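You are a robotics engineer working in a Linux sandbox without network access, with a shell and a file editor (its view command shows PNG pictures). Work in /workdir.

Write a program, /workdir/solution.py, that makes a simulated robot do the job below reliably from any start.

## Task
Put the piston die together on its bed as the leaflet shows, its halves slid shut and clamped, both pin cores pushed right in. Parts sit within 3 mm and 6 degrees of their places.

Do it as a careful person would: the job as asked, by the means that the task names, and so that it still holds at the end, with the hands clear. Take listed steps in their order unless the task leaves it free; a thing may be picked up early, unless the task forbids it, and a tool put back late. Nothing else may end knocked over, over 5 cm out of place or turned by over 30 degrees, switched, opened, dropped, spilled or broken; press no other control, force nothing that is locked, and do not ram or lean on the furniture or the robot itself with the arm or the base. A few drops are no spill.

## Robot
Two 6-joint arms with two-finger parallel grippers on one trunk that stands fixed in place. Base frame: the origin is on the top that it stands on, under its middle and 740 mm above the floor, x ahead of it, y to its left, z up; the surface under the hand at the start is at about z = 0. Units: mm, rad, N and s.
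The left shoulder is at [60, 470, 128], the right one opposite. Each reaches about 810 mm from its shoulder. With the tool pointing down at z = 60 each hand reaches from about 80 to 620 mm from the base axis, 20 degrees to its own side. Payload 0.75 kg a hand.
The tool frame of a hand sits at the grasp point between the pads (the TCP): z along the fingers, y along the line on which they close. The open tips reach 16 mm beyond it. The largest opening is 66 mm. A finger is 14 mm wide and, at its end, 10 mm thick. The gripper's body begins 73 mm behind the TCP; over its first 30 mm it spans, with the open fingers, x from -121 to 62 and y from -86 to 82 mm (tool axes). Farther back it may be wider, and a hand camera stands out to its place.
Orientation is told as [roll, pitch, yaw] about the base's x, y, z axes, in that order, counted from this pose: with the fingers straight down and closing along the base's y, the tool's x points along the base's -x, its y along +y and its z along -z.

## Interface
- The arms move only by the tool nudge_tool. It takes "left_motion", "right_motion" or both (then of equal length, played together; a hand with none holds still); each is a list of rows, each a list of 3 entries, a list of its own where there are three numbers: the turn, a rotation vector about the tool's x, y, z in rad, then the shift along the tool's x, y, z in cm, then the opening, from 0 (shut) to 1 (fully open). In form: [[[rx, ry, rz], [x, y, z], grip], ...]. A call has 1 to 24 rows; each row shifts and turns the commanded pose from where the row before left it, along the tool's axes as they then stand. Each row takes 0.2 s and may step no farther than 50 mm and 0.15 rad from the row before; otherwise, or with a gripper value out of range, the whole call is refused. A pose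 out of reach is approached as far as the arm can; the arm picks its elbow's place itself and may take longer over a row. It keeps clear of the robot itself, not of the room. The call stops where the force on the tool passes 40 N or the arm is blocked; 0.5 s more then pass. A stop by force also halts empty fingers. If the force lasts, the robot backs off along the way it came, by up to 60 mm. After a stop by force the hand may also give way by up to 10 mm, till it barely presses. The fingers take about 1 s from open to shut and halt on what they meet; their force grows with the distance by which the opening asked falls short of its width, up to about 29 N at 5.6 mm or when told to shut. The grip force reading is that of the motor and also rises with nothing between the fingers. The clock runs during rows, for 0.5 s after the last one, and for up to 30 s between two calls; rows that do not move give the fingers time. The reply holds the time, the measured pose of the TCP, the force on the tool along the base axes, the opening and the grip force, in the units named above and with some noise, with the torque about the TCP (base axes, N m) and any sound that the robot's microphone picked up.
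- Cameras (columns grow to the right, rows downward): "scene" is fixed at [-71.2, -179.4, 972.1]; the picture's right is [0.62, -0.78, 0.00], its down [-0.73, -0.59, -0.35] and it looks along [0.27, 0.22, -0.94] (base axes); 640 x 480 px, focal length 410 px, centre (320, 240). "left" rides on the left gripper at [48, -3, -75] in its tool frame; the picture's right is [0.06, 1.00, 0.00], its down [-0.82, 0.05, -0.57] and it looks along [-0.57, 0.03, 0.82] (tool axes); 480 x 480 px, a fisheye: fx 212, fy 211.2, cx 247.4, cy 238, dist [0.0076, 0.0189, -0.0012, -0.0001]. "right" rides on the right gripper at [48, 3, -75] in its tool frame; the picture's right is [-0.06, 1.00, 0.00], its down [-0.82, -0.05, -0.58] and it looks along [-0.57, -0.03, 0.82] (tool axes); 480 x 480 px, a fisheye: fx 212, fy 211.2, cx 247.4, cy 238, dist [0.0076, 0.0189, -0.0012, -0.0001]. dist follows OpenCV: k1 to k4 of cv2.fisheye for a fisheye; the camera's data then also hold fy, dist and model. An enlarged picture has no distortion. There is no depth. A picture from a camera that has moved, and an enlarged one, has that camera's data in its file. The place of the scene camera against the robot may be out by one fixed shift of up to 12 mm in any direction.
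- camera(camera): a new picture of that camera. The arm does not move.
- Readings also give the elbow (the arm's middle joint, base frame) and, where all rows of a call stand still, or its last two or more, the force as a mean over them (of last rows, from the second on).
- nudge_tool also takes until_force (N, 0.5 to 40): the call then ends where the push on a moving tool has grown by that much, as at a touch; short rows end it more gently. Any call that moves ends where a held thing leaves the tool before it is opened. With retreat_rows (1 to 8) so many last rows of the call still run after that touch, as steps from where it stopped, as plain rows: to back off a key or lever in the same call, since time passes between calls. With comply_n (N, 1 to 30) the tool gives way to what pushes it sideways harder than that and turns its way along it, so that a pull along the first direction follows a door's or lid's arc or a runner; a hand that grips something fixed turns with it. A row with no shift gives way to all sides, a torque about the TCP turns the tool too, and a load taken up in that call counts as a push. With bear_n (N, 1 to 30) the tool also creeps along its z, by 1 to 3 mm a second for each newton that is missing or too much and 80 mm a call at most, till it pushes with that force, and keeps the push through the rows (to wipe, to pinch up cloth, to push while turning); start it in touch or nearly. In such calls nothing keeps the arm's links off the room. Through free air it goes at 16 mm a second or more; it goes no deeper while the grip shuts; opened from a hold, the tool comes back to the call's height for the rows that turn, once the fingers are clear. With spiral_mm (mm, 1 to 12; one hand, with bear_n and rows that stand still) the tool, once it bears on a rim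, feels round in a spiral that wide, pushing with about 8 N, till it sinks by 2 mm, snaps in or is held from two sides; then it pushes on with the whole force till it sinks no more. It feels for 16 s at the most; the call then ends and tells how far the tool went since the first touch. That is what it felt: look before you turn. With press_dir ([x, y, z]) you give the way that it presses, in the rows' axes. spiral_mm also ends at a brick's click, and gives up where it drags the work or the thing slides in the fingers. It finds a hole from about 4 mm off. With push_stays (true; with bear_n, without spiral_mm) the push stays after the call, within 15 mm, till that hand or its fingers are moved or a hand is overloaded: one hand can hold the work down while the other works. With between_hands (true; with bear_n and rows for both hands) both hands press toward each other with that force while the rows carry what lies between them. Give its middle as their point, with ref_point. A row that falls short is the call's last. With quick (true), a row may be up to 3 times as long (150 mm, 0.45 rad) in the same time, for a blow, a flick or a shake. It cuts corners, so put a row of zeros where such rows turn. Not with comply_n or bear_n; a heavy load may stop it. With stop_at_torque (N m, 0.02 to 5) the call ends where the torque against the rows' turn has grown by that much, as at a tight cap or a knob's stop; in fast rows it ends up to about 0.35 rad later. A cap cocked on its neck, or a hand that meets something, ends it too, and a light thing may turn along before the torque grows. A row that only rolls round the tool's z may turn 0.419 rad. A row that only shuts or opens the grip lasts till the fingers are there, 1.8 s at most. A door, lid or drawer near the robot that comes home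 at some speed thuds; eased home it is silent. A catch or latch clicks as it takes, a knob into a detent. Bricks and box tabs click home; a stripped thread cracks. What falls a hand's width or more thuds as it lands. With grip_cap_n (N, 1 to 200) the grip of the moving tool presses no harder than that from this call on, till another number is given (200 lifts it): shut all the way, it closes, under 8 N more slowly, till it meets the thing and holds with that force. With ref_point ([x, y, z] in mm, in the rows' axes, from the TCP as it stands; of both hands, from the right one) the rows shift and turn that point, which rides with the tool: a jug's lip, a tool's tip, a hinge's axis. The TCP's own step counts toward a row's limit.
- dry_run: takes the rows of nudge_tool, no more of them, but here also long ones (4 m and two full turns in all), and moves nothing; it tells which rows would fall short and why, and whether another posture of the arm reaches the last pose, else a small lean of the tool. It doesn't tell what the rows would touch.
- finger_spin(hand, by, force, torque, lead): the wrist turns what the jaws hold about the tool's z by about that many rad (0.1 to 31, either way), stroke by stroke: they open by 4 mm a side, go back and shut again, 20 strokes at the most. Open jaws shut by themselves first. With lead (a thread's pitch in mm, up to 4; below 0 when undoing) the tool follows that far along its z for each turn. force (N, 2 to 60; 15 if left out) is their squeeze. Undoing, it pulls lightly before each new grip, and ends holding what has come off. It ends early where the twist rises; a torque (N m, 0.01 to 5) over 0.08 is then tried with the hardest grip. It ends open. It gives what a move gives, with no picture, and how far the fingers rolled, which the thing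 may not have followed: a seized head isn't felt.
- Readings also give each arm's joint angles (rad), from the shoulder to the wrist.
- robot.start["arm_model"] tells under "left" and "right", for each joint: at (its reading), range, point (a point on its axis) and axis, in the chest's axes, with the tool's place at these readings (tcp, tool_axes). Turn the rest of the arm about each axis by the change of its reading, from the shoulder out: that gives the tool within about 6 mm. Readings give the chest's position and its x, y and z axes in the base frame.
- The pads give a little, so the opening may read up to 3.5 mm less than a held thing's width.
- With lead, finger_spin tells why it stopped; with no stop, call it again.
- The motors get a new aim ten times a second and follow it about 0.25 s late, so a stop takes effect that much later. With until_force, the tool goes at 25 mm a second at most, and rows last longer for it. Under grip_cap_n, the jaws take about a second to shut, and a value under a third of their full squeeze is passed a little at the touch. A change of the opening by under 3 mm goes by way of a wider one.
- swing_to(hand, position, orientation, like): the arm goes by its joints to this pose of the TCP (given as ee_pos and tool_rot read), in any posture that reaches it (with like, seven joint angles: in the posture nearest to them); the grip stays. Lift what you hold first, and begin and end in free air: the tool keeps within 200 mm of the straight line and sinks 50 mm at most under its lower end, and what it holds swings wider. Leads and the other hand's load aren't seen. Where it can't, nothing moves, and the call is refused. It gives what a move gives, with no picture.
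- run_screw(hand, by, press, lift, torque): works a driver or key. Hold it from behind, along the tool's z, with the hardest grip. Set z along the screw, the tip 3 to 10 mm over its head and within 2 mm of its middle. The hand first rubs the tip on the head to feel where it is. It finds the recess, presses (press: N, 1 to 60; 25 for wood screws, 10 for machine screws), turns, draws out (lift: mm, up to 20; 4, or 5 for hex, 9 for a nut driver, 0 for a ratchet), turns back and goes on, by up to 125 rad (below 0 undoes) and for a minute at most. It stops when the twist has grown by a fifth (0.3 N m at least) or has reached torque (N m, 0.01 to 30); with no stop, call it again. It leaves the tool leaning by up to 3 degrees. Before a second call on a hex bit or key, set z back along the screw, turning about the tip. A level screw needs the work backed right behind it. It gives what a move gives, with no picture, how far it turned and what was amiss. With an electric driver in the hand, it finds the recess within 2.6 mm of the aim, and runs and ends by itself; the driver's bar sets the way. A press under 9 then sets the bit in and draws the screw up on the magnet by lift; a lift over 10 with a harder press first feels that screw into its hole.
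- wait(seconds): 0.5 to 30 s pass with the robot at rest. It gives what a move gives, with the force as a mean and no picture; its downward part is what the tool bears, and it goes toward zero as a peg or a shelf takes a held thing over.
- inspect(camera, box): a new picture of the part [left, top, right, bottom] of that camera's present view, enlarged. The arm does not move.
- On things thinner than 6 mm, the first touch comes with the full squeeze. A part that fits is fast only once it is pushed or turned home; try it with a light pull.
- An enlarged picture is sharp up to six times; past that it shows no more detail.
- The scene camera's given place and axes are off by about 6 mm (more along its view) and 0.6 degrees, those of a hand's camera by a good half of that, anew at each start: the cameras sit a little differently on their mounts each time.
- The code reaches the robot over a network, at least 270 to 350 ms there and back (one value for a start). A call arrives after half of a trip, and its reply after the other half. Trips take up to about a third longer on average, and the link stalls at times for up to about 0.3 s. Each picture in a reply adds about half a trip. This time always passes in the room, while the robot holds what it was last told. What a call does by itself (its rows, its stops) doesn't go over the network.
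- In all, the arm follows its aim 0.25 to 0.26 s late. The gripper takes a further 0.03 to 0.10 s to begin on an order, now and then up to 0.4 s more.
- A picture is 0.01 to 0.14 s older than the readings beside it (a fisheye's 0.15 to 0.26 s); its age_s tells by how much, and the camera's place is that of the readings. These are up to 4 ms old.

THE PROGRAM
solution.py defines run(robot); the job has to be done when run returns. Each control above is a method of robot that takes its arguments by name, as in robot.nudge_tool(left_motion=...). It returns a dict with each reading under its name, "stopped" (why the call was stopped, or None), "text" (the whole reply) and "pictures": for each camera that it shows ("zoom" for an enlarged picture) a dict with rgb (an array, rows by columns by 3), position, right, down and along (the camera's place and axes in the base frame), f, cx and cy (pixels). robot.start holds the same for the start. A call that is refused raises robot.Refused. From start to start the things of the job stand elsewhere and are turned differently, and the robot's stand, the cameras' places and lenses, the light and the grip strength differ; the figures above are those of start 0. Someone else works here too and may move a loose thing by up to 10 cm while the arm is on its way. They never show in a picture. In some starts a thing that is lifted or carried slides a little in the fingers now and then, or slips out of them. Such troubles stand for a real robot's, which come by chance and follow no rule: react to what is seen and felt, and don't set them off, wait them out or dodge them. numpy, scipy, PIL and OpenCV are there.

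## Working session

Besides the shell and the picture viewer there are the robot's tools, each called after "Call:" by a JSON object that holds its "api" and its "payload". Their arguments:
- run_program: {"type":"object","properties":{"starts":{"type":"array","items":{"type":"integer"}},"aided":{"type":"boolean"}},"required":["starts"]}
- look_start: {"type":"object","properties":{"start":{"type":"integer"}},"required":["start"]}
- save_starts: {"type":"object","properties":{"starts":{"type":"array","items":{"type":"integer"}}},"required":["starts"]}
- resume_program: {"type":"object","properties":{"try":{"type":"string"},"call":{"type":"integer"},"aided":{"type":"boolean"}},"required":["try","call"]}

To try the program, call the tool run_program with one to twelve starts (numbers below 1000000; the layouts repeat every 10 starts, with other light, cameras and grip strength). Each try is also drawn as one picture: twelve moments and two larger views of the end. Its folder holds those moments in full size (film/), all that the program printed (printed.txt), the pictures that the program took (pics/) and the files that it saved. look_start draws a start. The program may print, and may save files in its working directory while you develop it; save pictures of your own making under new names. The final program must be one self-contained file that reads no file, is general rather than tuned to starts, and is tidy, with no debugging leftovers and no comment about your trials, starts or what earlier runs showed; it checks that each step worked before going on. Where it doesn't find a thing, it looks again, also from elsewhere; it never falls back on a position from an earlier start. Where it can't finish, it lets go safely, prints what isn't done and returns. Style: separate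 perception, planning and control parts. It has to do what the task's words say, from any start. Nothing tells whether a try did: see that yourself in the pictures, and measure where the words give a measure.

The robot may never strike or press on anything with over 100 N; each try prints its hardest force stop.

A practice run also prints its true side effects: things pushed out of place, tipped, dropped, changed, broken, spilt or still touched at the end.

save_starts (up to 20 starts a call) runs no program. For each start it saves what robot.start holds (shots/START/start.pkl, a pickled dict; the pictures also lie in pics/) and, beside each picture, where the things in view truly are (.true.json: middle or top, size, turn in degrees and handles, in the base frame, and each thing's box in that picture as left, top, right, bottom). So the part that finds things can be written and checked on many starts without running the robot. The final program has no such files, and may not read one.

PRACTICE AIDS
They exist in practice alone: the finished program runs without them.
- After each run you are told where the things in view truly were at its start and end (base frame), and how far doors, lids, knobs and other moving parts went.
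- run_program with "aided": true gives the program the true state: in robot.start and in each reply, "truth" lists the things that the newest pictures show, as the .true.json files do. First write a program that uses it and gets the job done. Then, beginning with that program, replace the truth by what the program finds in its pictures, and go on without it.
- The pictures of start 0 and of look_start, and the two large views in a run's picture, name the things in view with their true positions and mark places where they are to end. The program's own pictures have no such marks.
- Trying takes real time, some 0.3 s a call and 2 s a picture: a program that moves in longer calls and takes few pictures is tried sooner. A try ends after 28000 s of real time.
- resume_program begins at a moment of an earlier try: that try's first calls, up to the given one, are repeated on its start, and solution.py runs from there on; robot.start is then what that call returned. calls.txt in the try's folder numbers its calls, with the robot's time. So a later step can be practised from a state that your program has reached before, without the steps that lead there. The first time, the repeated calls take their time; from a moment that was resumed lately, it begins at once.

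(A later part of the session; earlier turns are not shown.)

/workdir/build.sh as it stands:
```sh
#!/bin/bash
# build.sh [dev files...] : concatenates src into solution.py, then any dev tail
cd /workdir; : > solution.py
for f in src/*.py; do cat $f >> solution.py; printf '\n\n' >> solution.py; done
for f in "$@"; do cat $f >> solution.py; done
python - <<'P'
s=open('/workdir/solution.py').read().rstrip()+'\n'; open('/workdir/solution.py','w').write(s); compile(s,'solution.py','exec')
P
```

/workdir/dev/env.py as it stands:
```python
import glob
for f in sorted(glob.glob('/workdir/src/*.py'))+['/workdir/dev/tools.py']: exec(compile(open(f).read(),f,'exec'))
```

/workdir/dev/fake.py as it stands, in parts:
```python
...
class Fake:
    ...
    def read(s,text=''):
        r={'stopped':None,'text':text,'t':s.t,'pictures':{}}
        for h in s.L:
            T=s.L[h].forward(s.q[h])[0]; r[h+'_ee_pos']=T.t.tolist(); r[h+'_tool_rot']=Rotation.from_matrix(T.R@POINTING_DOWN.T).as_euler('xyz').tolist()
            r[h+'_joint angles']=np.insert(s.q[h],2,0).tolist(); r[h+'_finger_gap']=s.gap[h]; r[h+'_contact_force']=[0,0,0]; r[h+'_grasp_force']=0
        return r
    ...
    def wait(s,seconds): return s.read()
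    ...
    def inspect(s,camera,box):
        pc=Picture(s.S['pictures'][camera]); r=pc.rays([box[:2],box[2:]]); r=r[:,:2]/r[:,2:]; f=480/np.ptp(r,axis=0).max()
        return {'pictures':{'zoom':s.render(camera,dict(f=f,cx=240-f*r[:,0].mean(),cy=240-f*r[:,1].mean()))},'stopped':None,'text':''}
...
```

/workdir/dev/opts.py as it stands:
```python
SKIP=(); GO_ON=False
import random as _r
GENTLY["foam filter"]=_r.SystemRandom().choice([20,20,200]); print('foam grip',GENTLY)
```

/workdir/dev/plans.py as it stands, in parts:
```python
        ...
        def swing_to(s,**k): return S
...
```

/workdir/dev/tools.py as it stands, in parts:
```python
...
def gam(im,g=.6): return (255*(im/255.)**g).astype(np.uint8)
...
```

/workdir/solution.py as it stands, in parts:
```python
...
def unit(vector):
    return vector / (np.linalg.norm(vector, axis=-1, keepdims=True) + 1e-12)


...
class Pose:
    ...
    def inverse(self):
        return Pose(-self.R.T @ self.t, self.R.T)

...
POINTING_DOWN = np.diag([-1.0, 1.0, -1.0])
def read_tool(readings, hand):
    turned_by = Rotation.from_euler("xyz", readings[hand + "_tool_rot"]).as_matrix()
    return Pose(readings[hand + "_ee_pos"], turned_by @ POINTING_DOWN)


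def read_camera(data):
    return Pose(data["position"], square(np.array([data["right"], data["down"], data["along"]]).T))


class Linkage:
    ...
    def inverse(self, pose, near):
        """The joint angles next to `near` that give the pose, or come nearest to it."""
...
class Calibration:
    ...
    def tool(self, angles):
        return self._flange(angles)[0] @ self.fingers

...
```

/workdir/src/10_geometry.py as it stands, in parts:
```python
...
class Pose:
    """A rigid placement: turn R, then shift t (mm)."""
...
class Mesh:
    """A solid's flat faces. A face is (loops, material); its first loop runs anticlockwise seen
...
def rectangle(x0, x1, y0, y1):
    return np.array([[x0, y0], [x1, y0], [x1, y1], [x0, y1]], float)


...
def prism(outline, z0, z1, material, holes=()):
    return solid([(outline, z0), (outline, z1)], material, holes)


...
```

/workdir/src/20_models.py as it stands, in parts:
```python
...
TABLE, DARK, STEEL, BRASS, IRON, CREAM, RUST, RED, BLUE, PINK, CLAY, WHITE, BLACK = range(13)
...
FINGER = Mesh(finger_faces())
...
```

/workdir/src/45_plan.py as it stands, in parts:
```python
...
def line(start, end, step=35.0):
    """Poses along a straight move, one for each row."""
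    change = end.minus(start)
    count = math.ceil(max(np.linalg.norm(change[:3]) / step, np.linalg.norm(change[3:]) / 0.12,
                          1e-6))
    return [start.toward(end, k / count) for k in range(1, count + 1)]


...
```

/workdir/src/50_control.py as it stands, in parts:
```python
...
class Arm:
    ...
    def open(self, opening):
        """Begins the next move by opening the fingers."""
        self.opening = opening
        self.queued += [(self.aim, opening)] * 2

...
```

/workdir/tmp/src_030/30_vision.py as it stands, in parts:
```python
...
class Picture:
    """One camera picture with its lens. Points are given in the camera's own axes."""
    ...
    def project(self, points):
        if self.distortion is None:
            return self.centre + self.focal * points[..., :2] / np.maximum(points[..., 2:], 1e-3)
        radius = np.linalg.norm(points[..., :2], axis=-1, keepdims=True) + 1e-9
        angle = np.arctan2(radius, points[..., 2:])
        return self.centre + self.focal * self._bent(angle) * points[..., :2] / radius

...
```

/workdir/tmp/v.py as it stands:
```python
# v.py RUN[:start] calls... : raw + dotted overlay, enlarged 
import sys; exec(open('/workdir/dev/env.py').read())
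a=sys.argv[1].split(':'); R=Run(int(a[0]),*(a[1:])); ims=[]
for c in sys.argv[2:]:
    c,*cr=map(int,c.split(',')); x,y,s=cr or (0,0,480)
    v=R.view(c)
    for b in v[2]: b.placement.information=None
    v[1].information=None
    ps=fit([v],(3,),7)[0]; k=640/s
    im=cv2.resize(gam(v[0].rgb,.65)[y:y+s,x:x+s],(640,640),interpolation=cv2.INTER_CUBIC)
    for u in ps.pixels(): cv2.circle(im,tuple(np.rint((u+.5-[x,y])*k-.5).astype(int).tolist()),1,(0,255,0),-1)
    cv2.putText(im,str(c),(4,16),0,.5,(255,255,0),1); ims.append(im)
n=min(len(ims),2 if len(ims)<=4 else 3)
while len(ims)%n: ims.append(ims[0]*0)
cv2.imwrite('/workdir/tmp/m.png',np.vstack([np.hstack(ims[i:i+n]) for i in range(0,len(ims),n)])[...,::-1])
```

View /workdir/tmp/m.png

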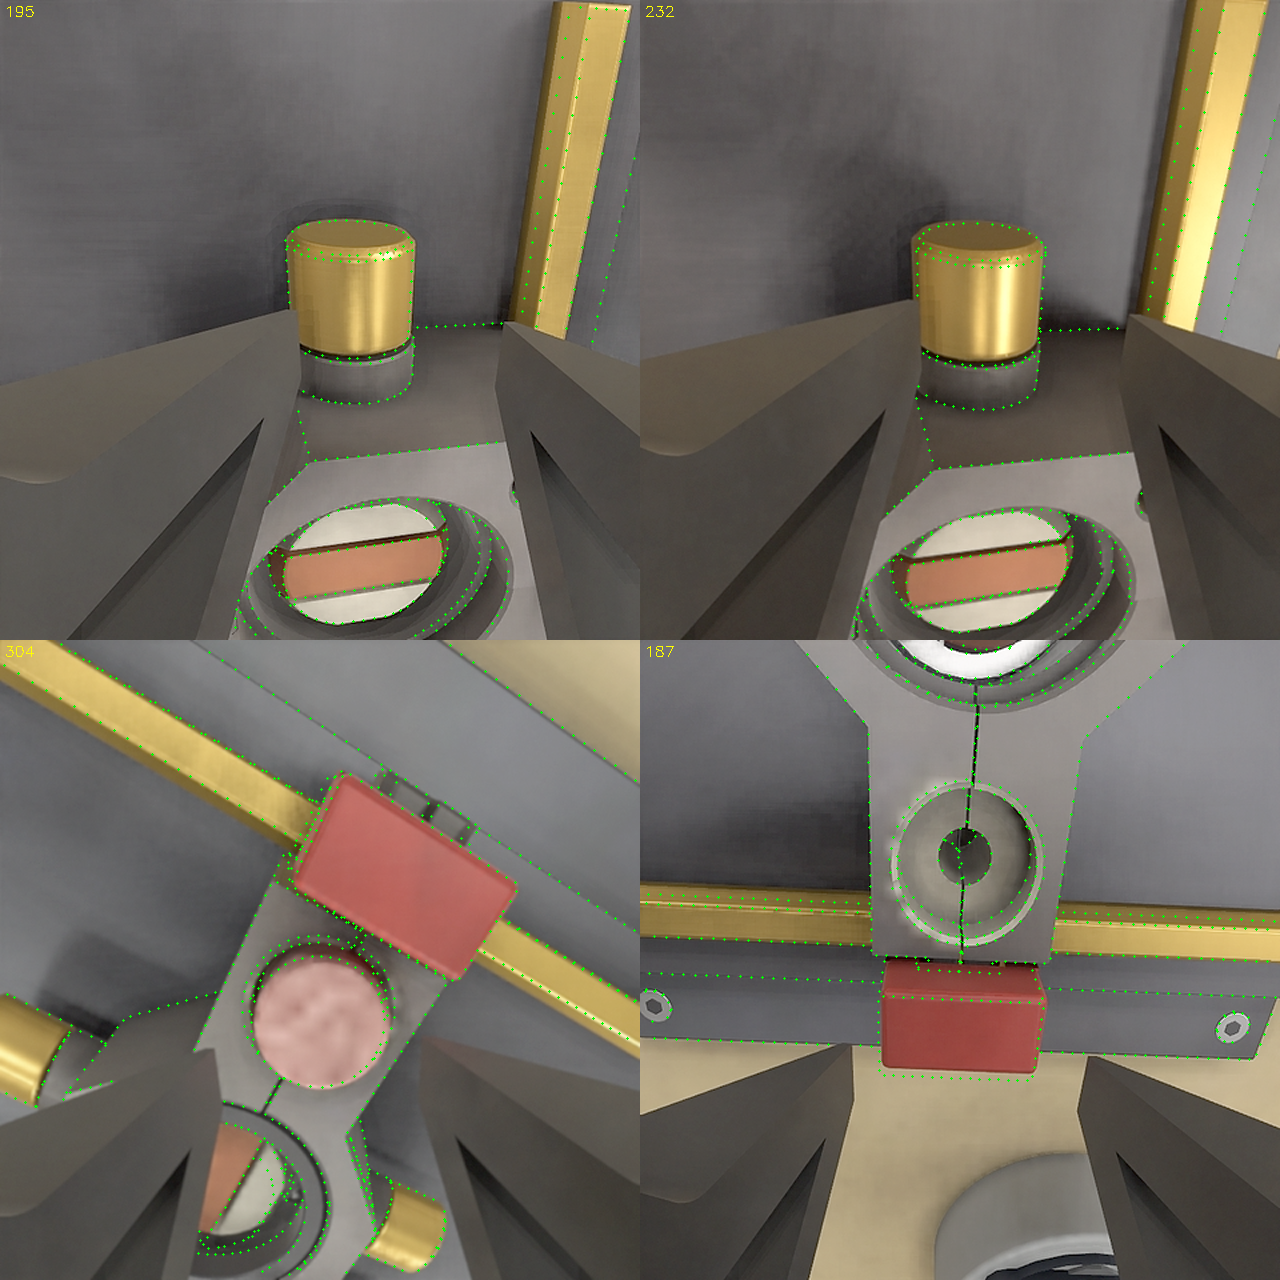

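```bash
cd /workdir; python - <<'P'
import pickle,numpy as np
np.set_printoptions(precision=1,suppress=True,linewidth=170)
S=pickle.load(open('/workdir/runs/031_start52/states.pkl','rb'))
for k in S:
    if 215<k<248: print(k,[(n,p[0]) for _,n,p,f in S[k]['things'] if 'ring' in n],S[k]['gap'])
L=pickle.load(open('/workdir/runs/031_start52/log.pkl','rb'))
for i in range(228,235): print(i,L[i][0],L[i][2].get('left_finger_gap'),L[i][2].get('left_grasp_force'),L[i][2].get('left_ee_pos'))
P
OMP_NUM_THREADS=1 python tmp/v.py 31:52 227 229 237 243
```

```text
216 [('pouring cup', array([   1.3, -286. ,    0. ])), ('ring insert', array([ 22.3, 306.4,   0. ]))] 20.6
222 [('pouring cup', array([   1.3, -286. ,    0. ])), ('ring insert', array([ 22.3, 306.4,   0. ]))] 27.9
227 [('pouring cup', array([   1.3, -286. ,    0. ])), ('ring insert', array([ 21.2, 305.7,  -0.2]))] 65.8
229 [('pouring cup', array([   1.3, -286. ,    0. ])), ('ring insert', array([ 21.2, 305.7,  -0.2]))] 65.8
237 [('pouring cup', array([   1.3, -286. ,    0. ]))] 65.6
241 [('pouring cup', array([   1.3, -286. ,    0. ])), ('ring insert', array([ 35.5, 209. ,  -0.1]))] 65.6
243 [('pouring cup', array([   1.3, -286. ,    0. ])), ('ring insert', array([ 35.5, 208.6,  -0.2]))] 65.6
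246 [('pouring cup', array([   1.3, -286. ,    0. ]))] 50.5
228 nudge_tool 65.8 0.1 [16.8, 288.2, 30.6]
229 inspect None None None
230 nudge_tool 65.8 0.0 [16.8, 287.8, 19.6]
231 nudge_tool 0.0 25.8 [17.2, 288.3, 19.1]
232 nudge_tool 58.6 0.0 [16.0, 288.2, 51.7]
233 nudge_tool 58.6 0.0 [15.2, 288.5, 82.8]
234 dry_run None None None
```

View /workdir/tmp/m.png

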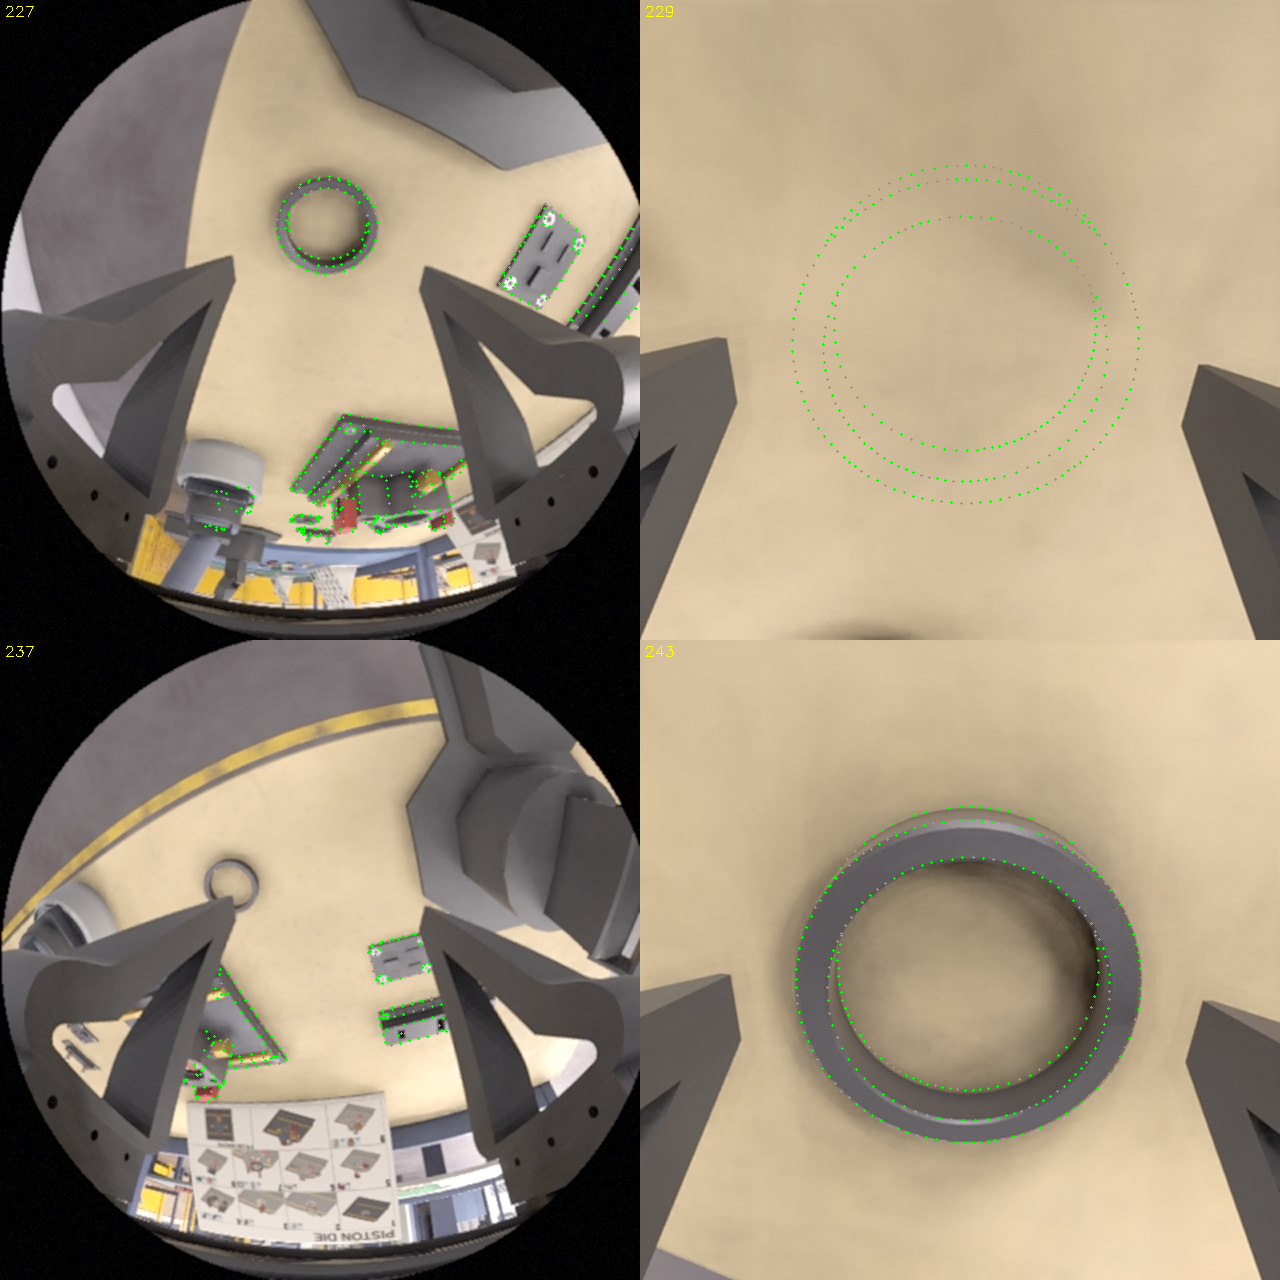

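```bash
cd /workdir; ls runs/031_start53/film; python - <<'P'
import cv2,glob
for f in sorted(glob.glob('/workdir/runs/031_start53/film/*'))[:20]: print(f,cv2.imread(f).shape)
P
```

```text
00_0s.png
01_28s.png
02_96s.png
03_123s.png
04_179s.png
05_230s.png
06_321s.png
07_402s.png
08_561s.png
09_699s.png
10_914s.png
11_987s.png
/workdir/runs/031_start53/film/00_0s.png (400, 640, 3)
/workdir/runs/031_start53/film/01_28s.png (400, 640, 3)
/workdir/runs/031_start53/film/02_96s.png (400, 640, 3)
/workdir/runs/031_start53/film/03_123s.png (400, 640, 3)
/workdir/runs/031_start53/film/04_179s.png (400, 640, 3)
/workdir/runs/031_start53/film/05_230s.png (400, 640, 3)
/workdir/runs/031_start53/film/06_321s.png (400, 640, 3)
/workdir/runs/031_start53/film/07_402s.png (400, 640, 3)
/workdir/runs/031_start53/film/08_561s.png (400, 640, 3)
/workdir/runs/031_start53/film/09_699s.png (400, 640, 3)
/workdir/runs/031_start53/film/10_914s.png (400, 640, 3)
/workdir/runs/031_start53/film/11_987s.png (400, 640, 3)
```

View /workdir/runs/031_start53/film.png

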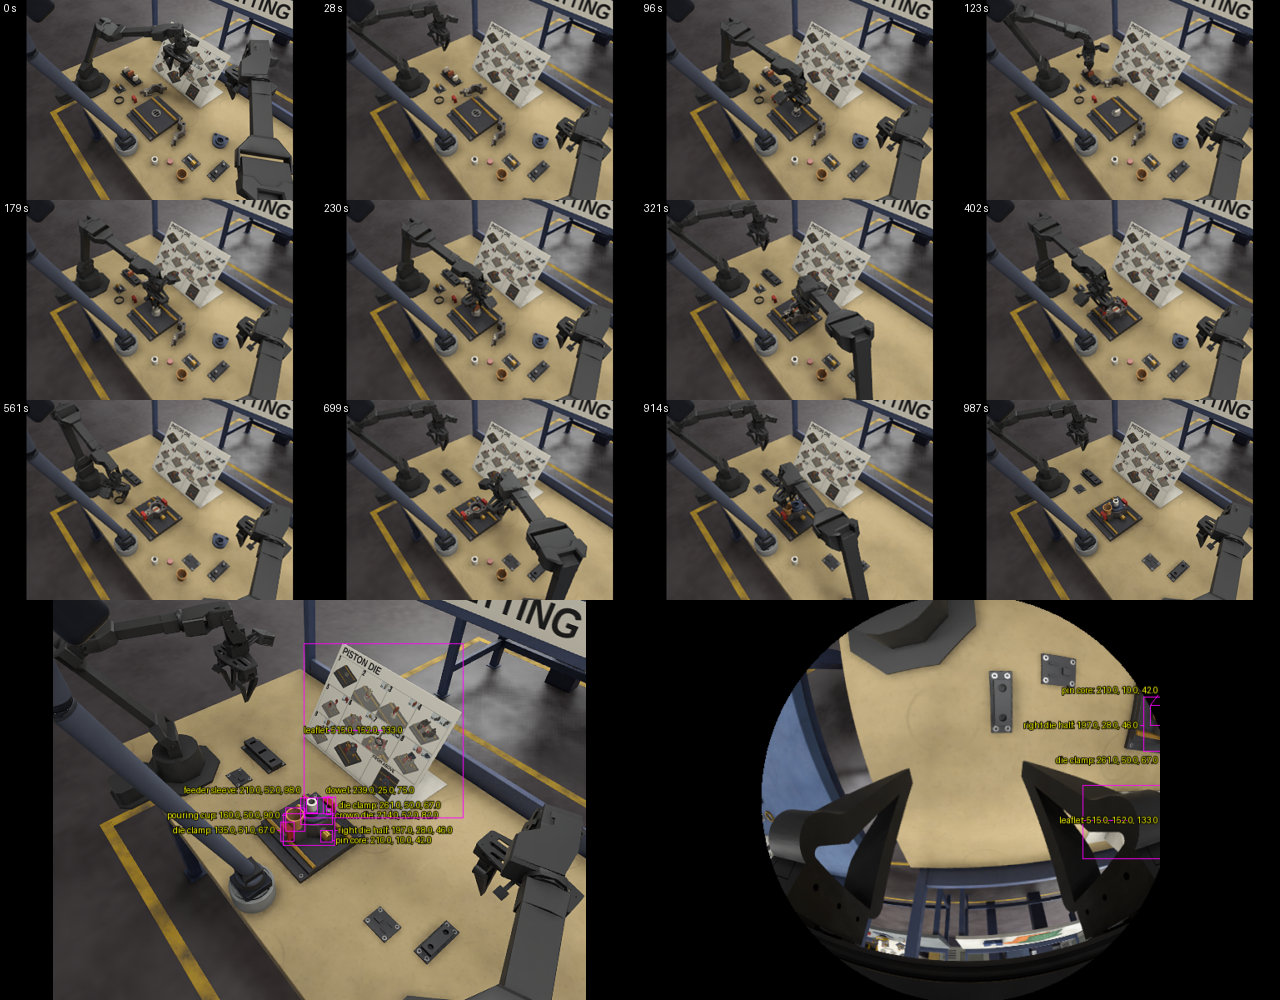

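```bash
cd /workdir; python - <<'P'
import cv2,numpy as np
g=lambda a:(255*(a/255.)**.55).astype(np.uint8)
f=cv2.imread('runs/031_start53/film.png')
a=cv2.resize(g(f[600:740,170:330]),None,fx=4,fy=4,interpolation=cv2.INTER_CUBIC)
b=cv2.resize(g(f[800:940,440:600]),None,fx=4,fy=4,interpolation=cv2.INTER_CUBIC)
s=cv2.imread('start0/pics/000_scene.png')
c=cv2.resize(g(s),(640,480)); l=cv2.resize(g(cv2.imread('start0/pics/000_right.png')),(480,480))
cv2.imwrite('tmp/m.png',np.vstack([np.hstack([a,b]),np.hstack([c,l,l[:,:160]*0])]))
P
```

```text
(no output)
```

View /workdir/tmp/m.png

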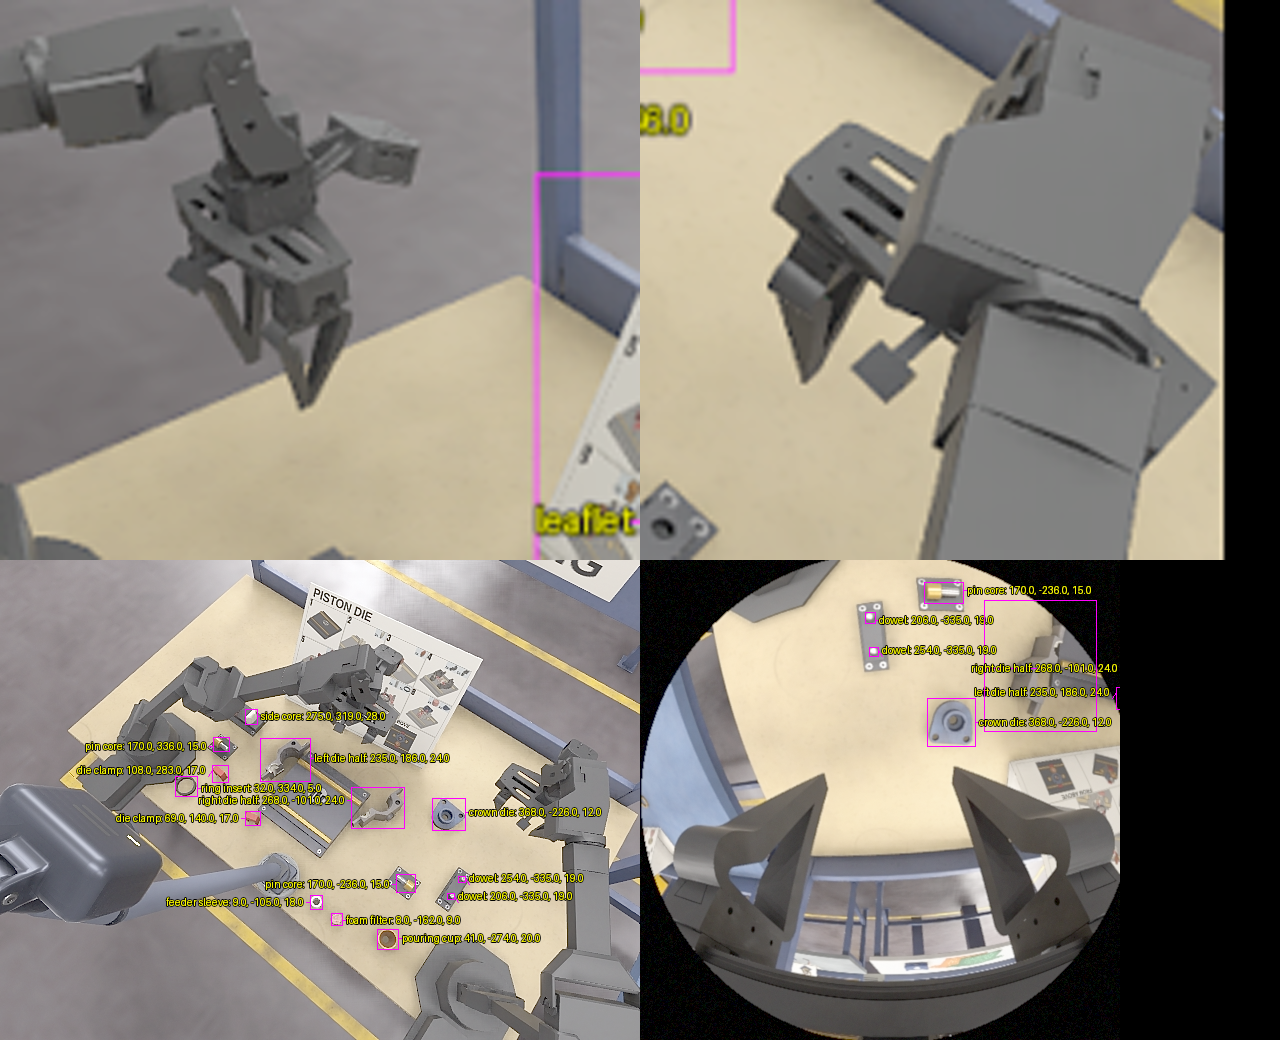

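```bash
cd /workdir; cp solution.py tmp/sol_031.py; cat > dev/shape.py <<'P'

def run(robot):
    import pickle
    out=[]; eye=np.array(robot.start['pictures']['scene']['position'])
    robot.swing_to(hand='left',position=[260,400,260],orientation=[0,0,0])
    p=np.array([250.,-130,330]); v=unit(eye-p)
    fwd=unit(np.array([.4,1,0])-v*(np.array([.4,1,0])@v))
    Rs=[np.c_[np.cross(v,fwd),v,fwd],np.c_[v,np.cross(fwd,v),fwd],np.c_[-v,np.cross(v,fwd),fwd],np.c_[np.cross(-v,fwd),-v,fwd]]
    for R in Rs:
        try: r=robot.swing_to(hand='right',position=p.tolist(),orientation=Rotation.from_matrix(R@POINTING_DOWN.T).as_euler('xyz').tolist())
        except robot.Refused as e: print(e); continue
        r=robot.wait(seconds=1); tool=read_tool(r,'right'); sc=robot.start['pictures']['scene']; cam=read_camera(sc)
        u=cam.inverse(tool([-20,0,-70])); u=u[:2]/u[2]*sc['f']+[sc['cx'],sc['cy']]
        z=robot.inspect(camera='scene',box=[int(u[0]-90),int(u[1]-90),int(u[0]+90),int(u[1]+90)])['pictures']['zoom']
        out.append((tool.t,tool.R,z))
    pickle.dump(out,open('shape.pkl','wb'))
P
./build.sh dev/shape.py
```

```text
(no output)
```

Call:
{"api": "run_program", "payload": {"starts": [1]}}

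```text
start 1: the program ran to its end; ended at 26 s after 13 calls; force stops 0; side effects: none; picture: runs/032_start1/film.png
truly, at the start (base frame, mm): side core middle [275.0, 371.0, 28.0], turned 90.0 degrees; side core middle [275.0, 269.0, 28.0], turned -90.0 degrees; wedge core middle [275.0, 320.0, 28.0], turned -90.0 degrees; left die half middle [304.0, 185.0, 24.0], turned -96.0 degrees; die clamp middle [52.0, 81.0, 17.0], turned -101.0 degrees; pin core middle [170.0, 286.0, 15.0], turned 0.0 degrees; dowel middle [206.0, -385.0, 19.0], turned -90.0 degrees; right die half middle [333.0, -164.0, 24.0], turned -102.0 degrees; die clamp middle [-8.0, 141.0, 17.0], turned -90.0 degrees; pin core middle [170.0, -286.0, 15.0], turned 180.0 degrees; dowel middle [254.0, -385.0, 19.0], turned -90.0 degrees; ring insert middle [103.0, 224.0, 5.0], turned -122.0 degrees; crown die middle [355.0, -307.0, 12.0], turned -54.0 degrees; feeder sleeve middle [26.0, -114.0, 18.0], turned -111.0 degrees; foam filter middle [130.0, -162.0, 9.0], turned -69.0 degrees; pouring cup middle [14.0, -309.0, 20.0], turned -88.0 degrees
truly, at the end (base frame, mm): side core middle [275.0, 371.0, 28.0], turned 90.0 degrees; side core middle [275.0, 269.0, 28.0], turned -90.0 degrees; wedge core middle [275.0, 320.0, 28.0], turned -90.0 degrees; left die half middle [304.0, 185.0, 24.0], turned -96.0 degrees; die clamp middle [52.0, 81.0, 17.0], turned -101.0 degrees; pin core middle [170.0, 286.0, 15.0], turned 0.0 degrees; dowel middle [206.0, -385.0, 19.0], turned -90.0 degrees; right die half middle [333.0, -164.0, 24.0], turned -102.0 degrees; die clamp middle [-8.0, 141.0, 17.0], turned -90.0 degrees; pin core middle [170.0, -286.0, 15.0], turned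 180.0 degrees; dowel middle [254.0, -385.0, 19.0], turned -90.0 degrees; ring insert middle [103.0, 224.0, 5.0], turned -122.0 degrees; crown die middle [355.0, -307.0, 12.0], turned -54.0 degrees; feeder sleeve middle [26.0, -114.0, 18.0], turned -111.0 degrees; foam filter middle [130.0, -162.0, 9.0], turned -69.0 degrees; pouring cup middle [14.0, -309.0, 20.0], turned -88.0 degrees
```

```bash
cd /workdir; cat > tmp/sh.py <<'P'
exec(open('/workdir/dev/env.py').read())
import pickle
out=pickle.load(open('/workdir/runs/032_start1/shape.pkl','rb')); ims=[]
def box(x0,x1,y0,y1,z0,z1): return Mesh(prism(rectangle(x0,x1,y0,y1),z0,z1,BLACK))
boxes=eval(open('/workdir/tmp/boxes.txt').read())
for t,R,z in out:
    pic=Picture(z,np.zeros(3),False); cam=read_camera(z); tool=Pose(t,R); to=cam.inverse@tool
    im=cv2.resize(gam(z['rgb'],.55),(720,720),interpolation=cv2.INTER_CUBIC); k=720/z['rgb'].shape[0]
    px=lambda p:tuple(np.rint((pic.project(to(np.array(p,float)))+.5)*k).astype(int).tolist())
    for b in boxes:
        m=b if isinstance(b,Mesh) else box(*b)
        for a,c in m.edges: cv2.line(im,px(m.points[a]),px(m.points[c]),(0,255,0),1)
    for s in(-1,1):
        for a,c in FINGER.edges: cv2.line(im,px((FINGER.points[a]+[0,33,0])*[1,s,1]),px((FINGER.points[c]+[0,33,0])*[1,s,1]),(255,255,0),1)
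    ims.append(im)
while len(ims)%2: ims.append(ims[0]*0)
cv2.imwrite('/workdir/tmp/m.png',np.vstack([np.hstack(ims[i:i+2]) for i in range(0,len(ims),2)])[...,::-1])
P
echo "[(-30,30,-86,86,-103,-71),(-121,-60,-25,25,-140,-90),(36,62,-12,12,-100,-71)]" > tmp/boxes.txt; cat runs/032_start1/printed.txt; python tmp/sh.py
```

```text
(no output)
```

View /workdir/tmp/m.png

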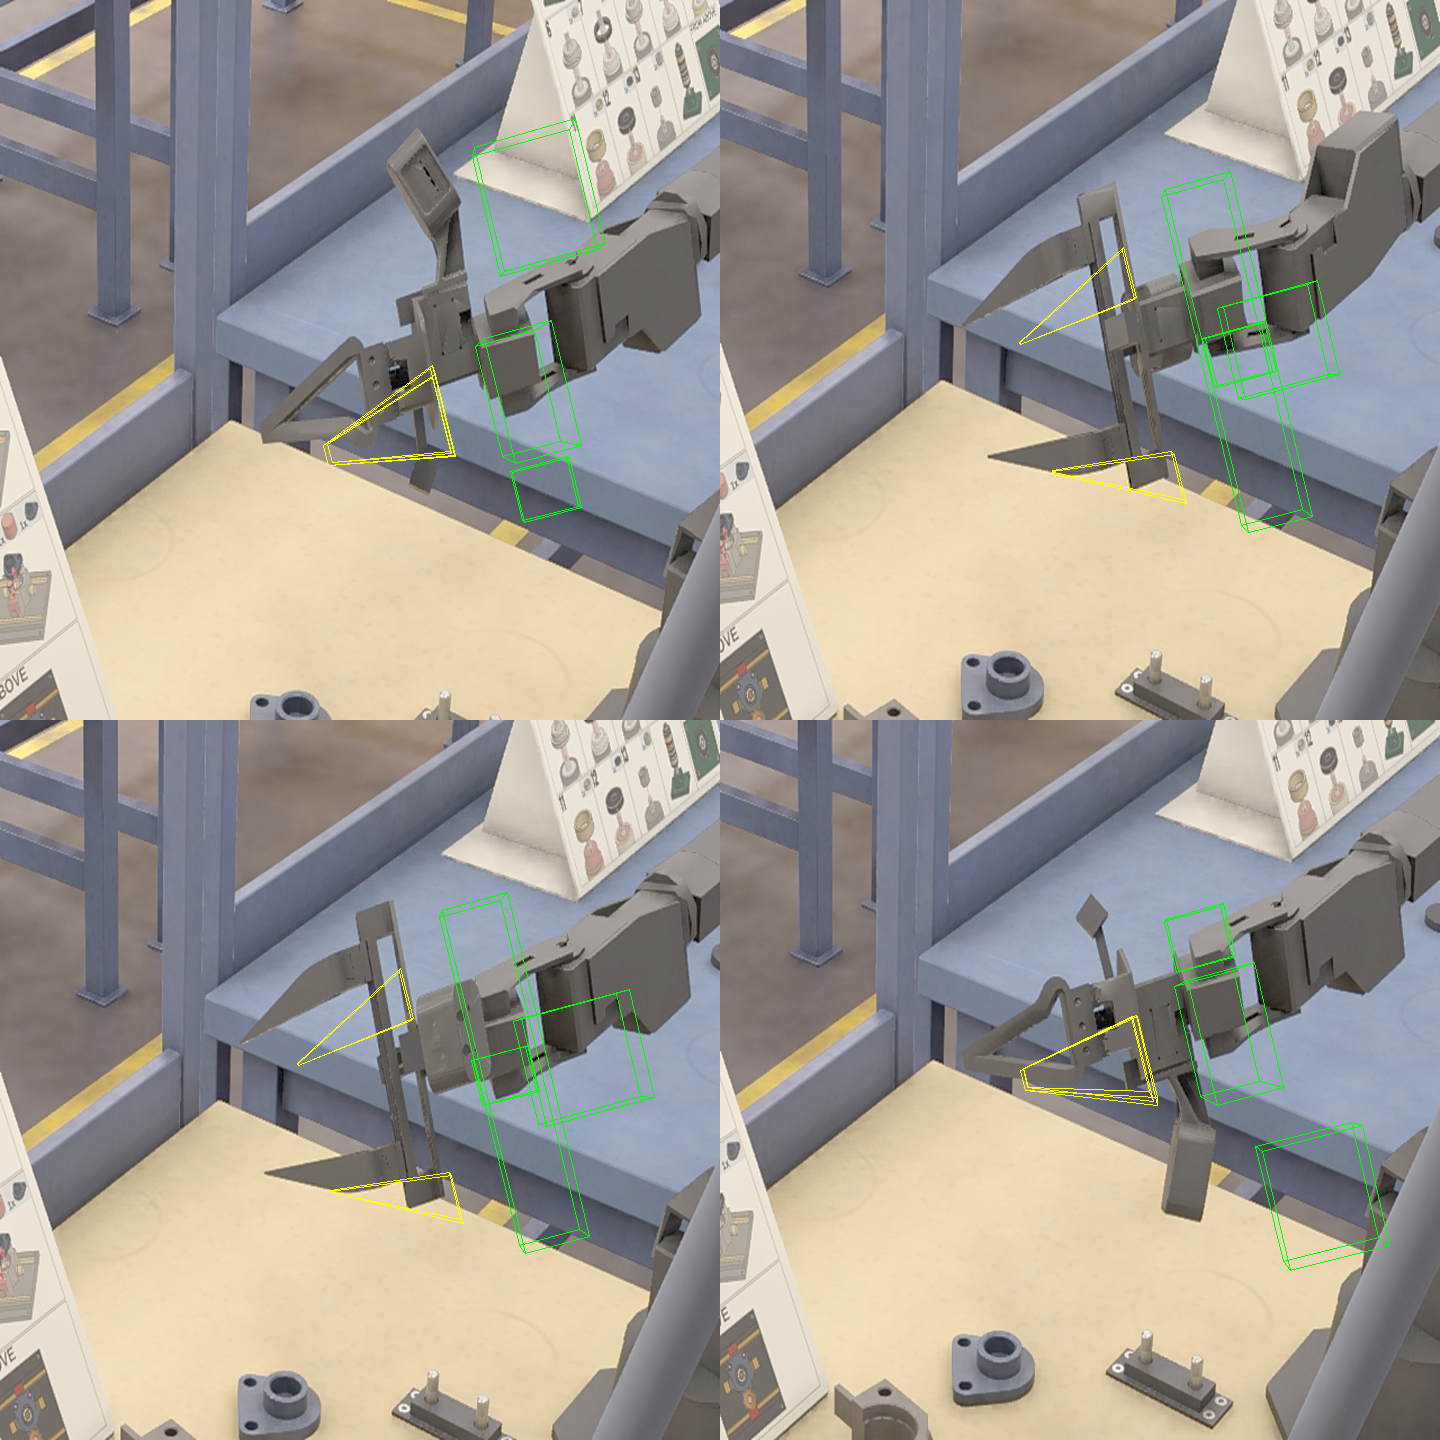

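```bash
cd /workdir; python - <<'P'
s=open('tmp/sh.py').read()
s=s.replace("for t,R,z in out:","for (t,R,z),sh,rot in zip(out,[(-64,-17),(-60,-17),(-59,-20),(-58,-20)],[0,0,0,0]):")
s=s.replace("+.5)*k).astype","+.5)*k+sh).astype").replace("    ims.append(im)","    ims.append(cv2.resize(im[90:550,200:660],(720,720),interpolation=cv2.INTER_CUBIC))")
open('tmp/sh.py','w').write(s)
P
cat > tmp/boxes.txt <<'P'
[(-42,30,-86,86,-103,-71),(-121,-45,-26,26,-135,-88),(30,64,-14,14,-100,-62),(-45,45,-40,40,-260,-103)]
P
python tmp/sh.py
```

```text
(no output)
```

View /workdir/tmp/m.png

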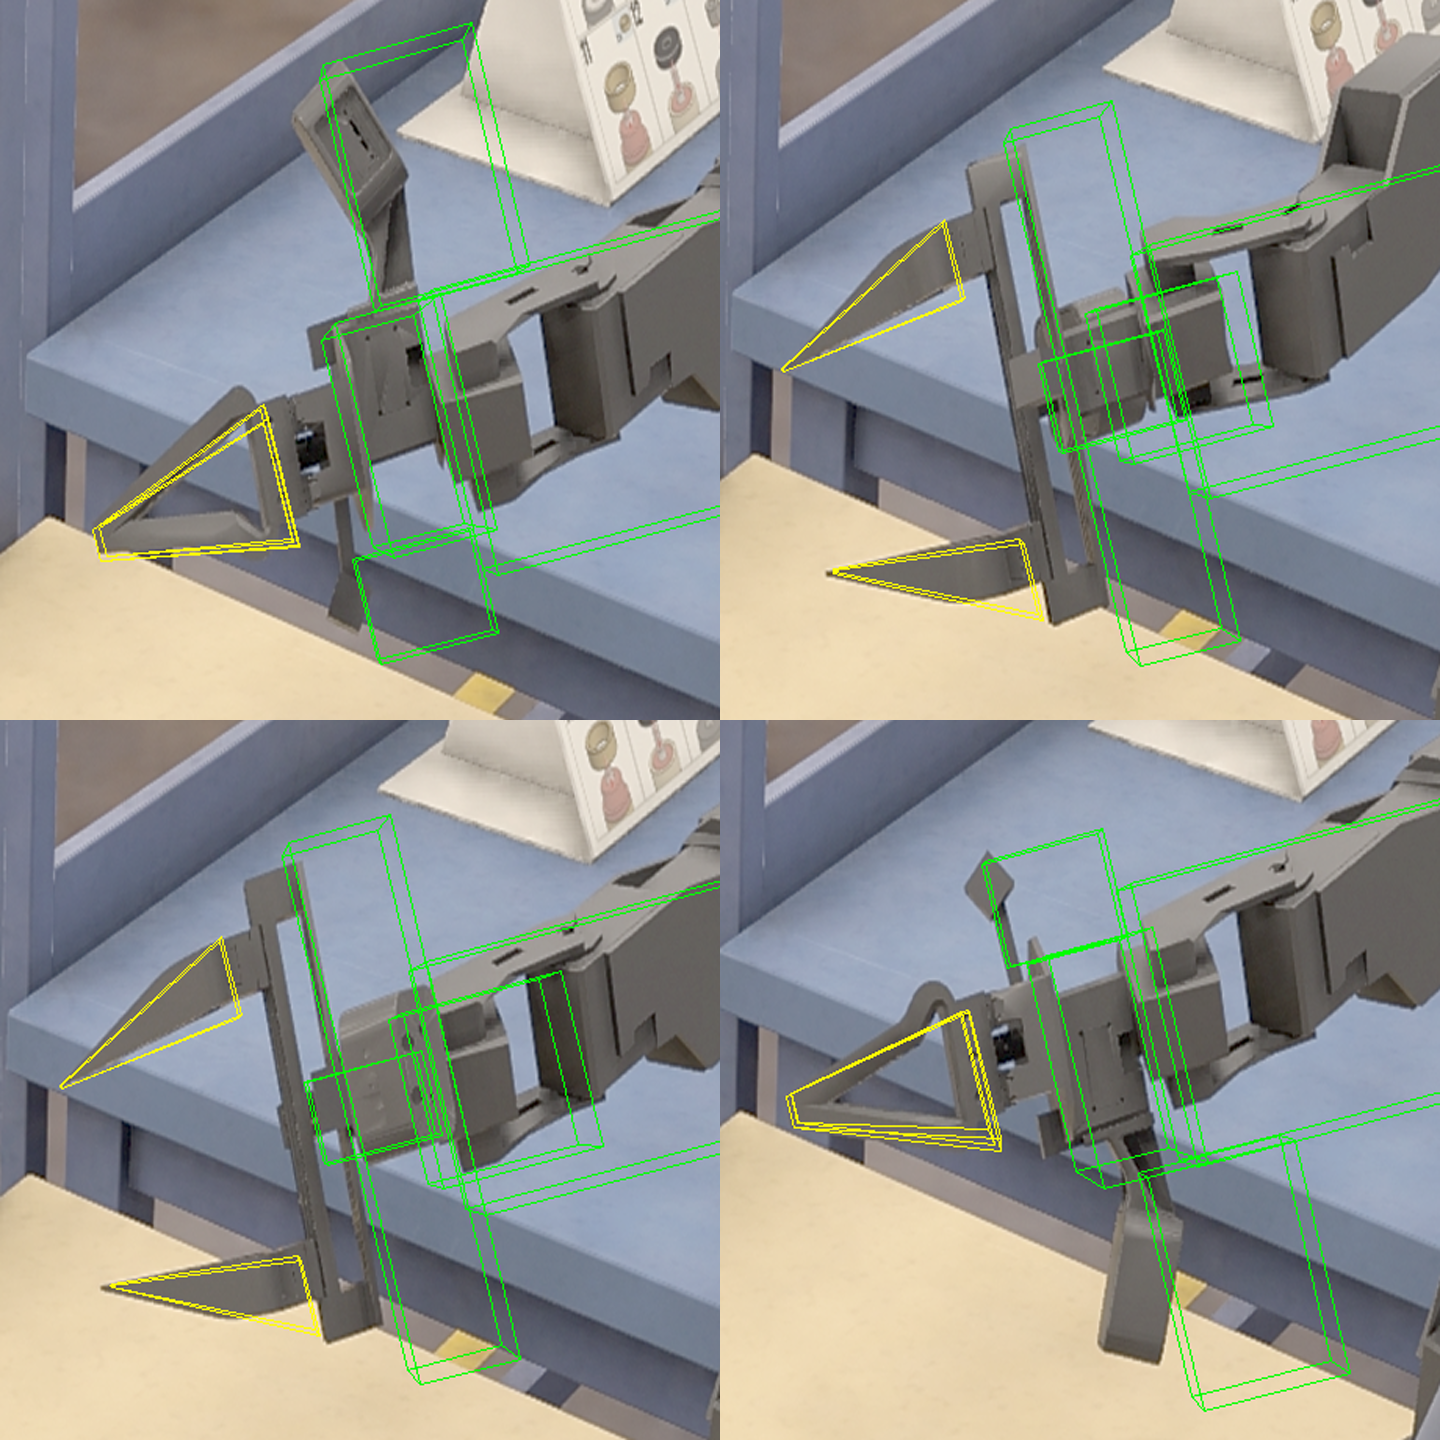

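```bash
cd /workdir; python - <<'P'
s=open('tmp/sh.py').read()
s=s.replace("(720,720),interpolation=cv2.INTER_CUBIC); k=720/z['rgb'].shape[0]","None,fx=720/z['rgb'].shape[0],fy=720/z['rgb'].shape[0],interpolation=cv2.INTER_CUBIC); k=720/z['rgb'].shape[0]; print(z['rgb'].shape)")
s=s.replace("[(-64,-17),(-60,-17),(-59,-20),(-58,-20)]","[(23,-17),(20,-17),(22,-20),(20,-20)]").replace("im[90:550,200:660]","im[70:570,290:790]")
open('tmp/sh.py','w').write(s)
P
python tmp/sh.py
```

```text
(480, 640, 3)
(480, 640, 3)
(480, 640, 3)
(480, 640, 3)
```

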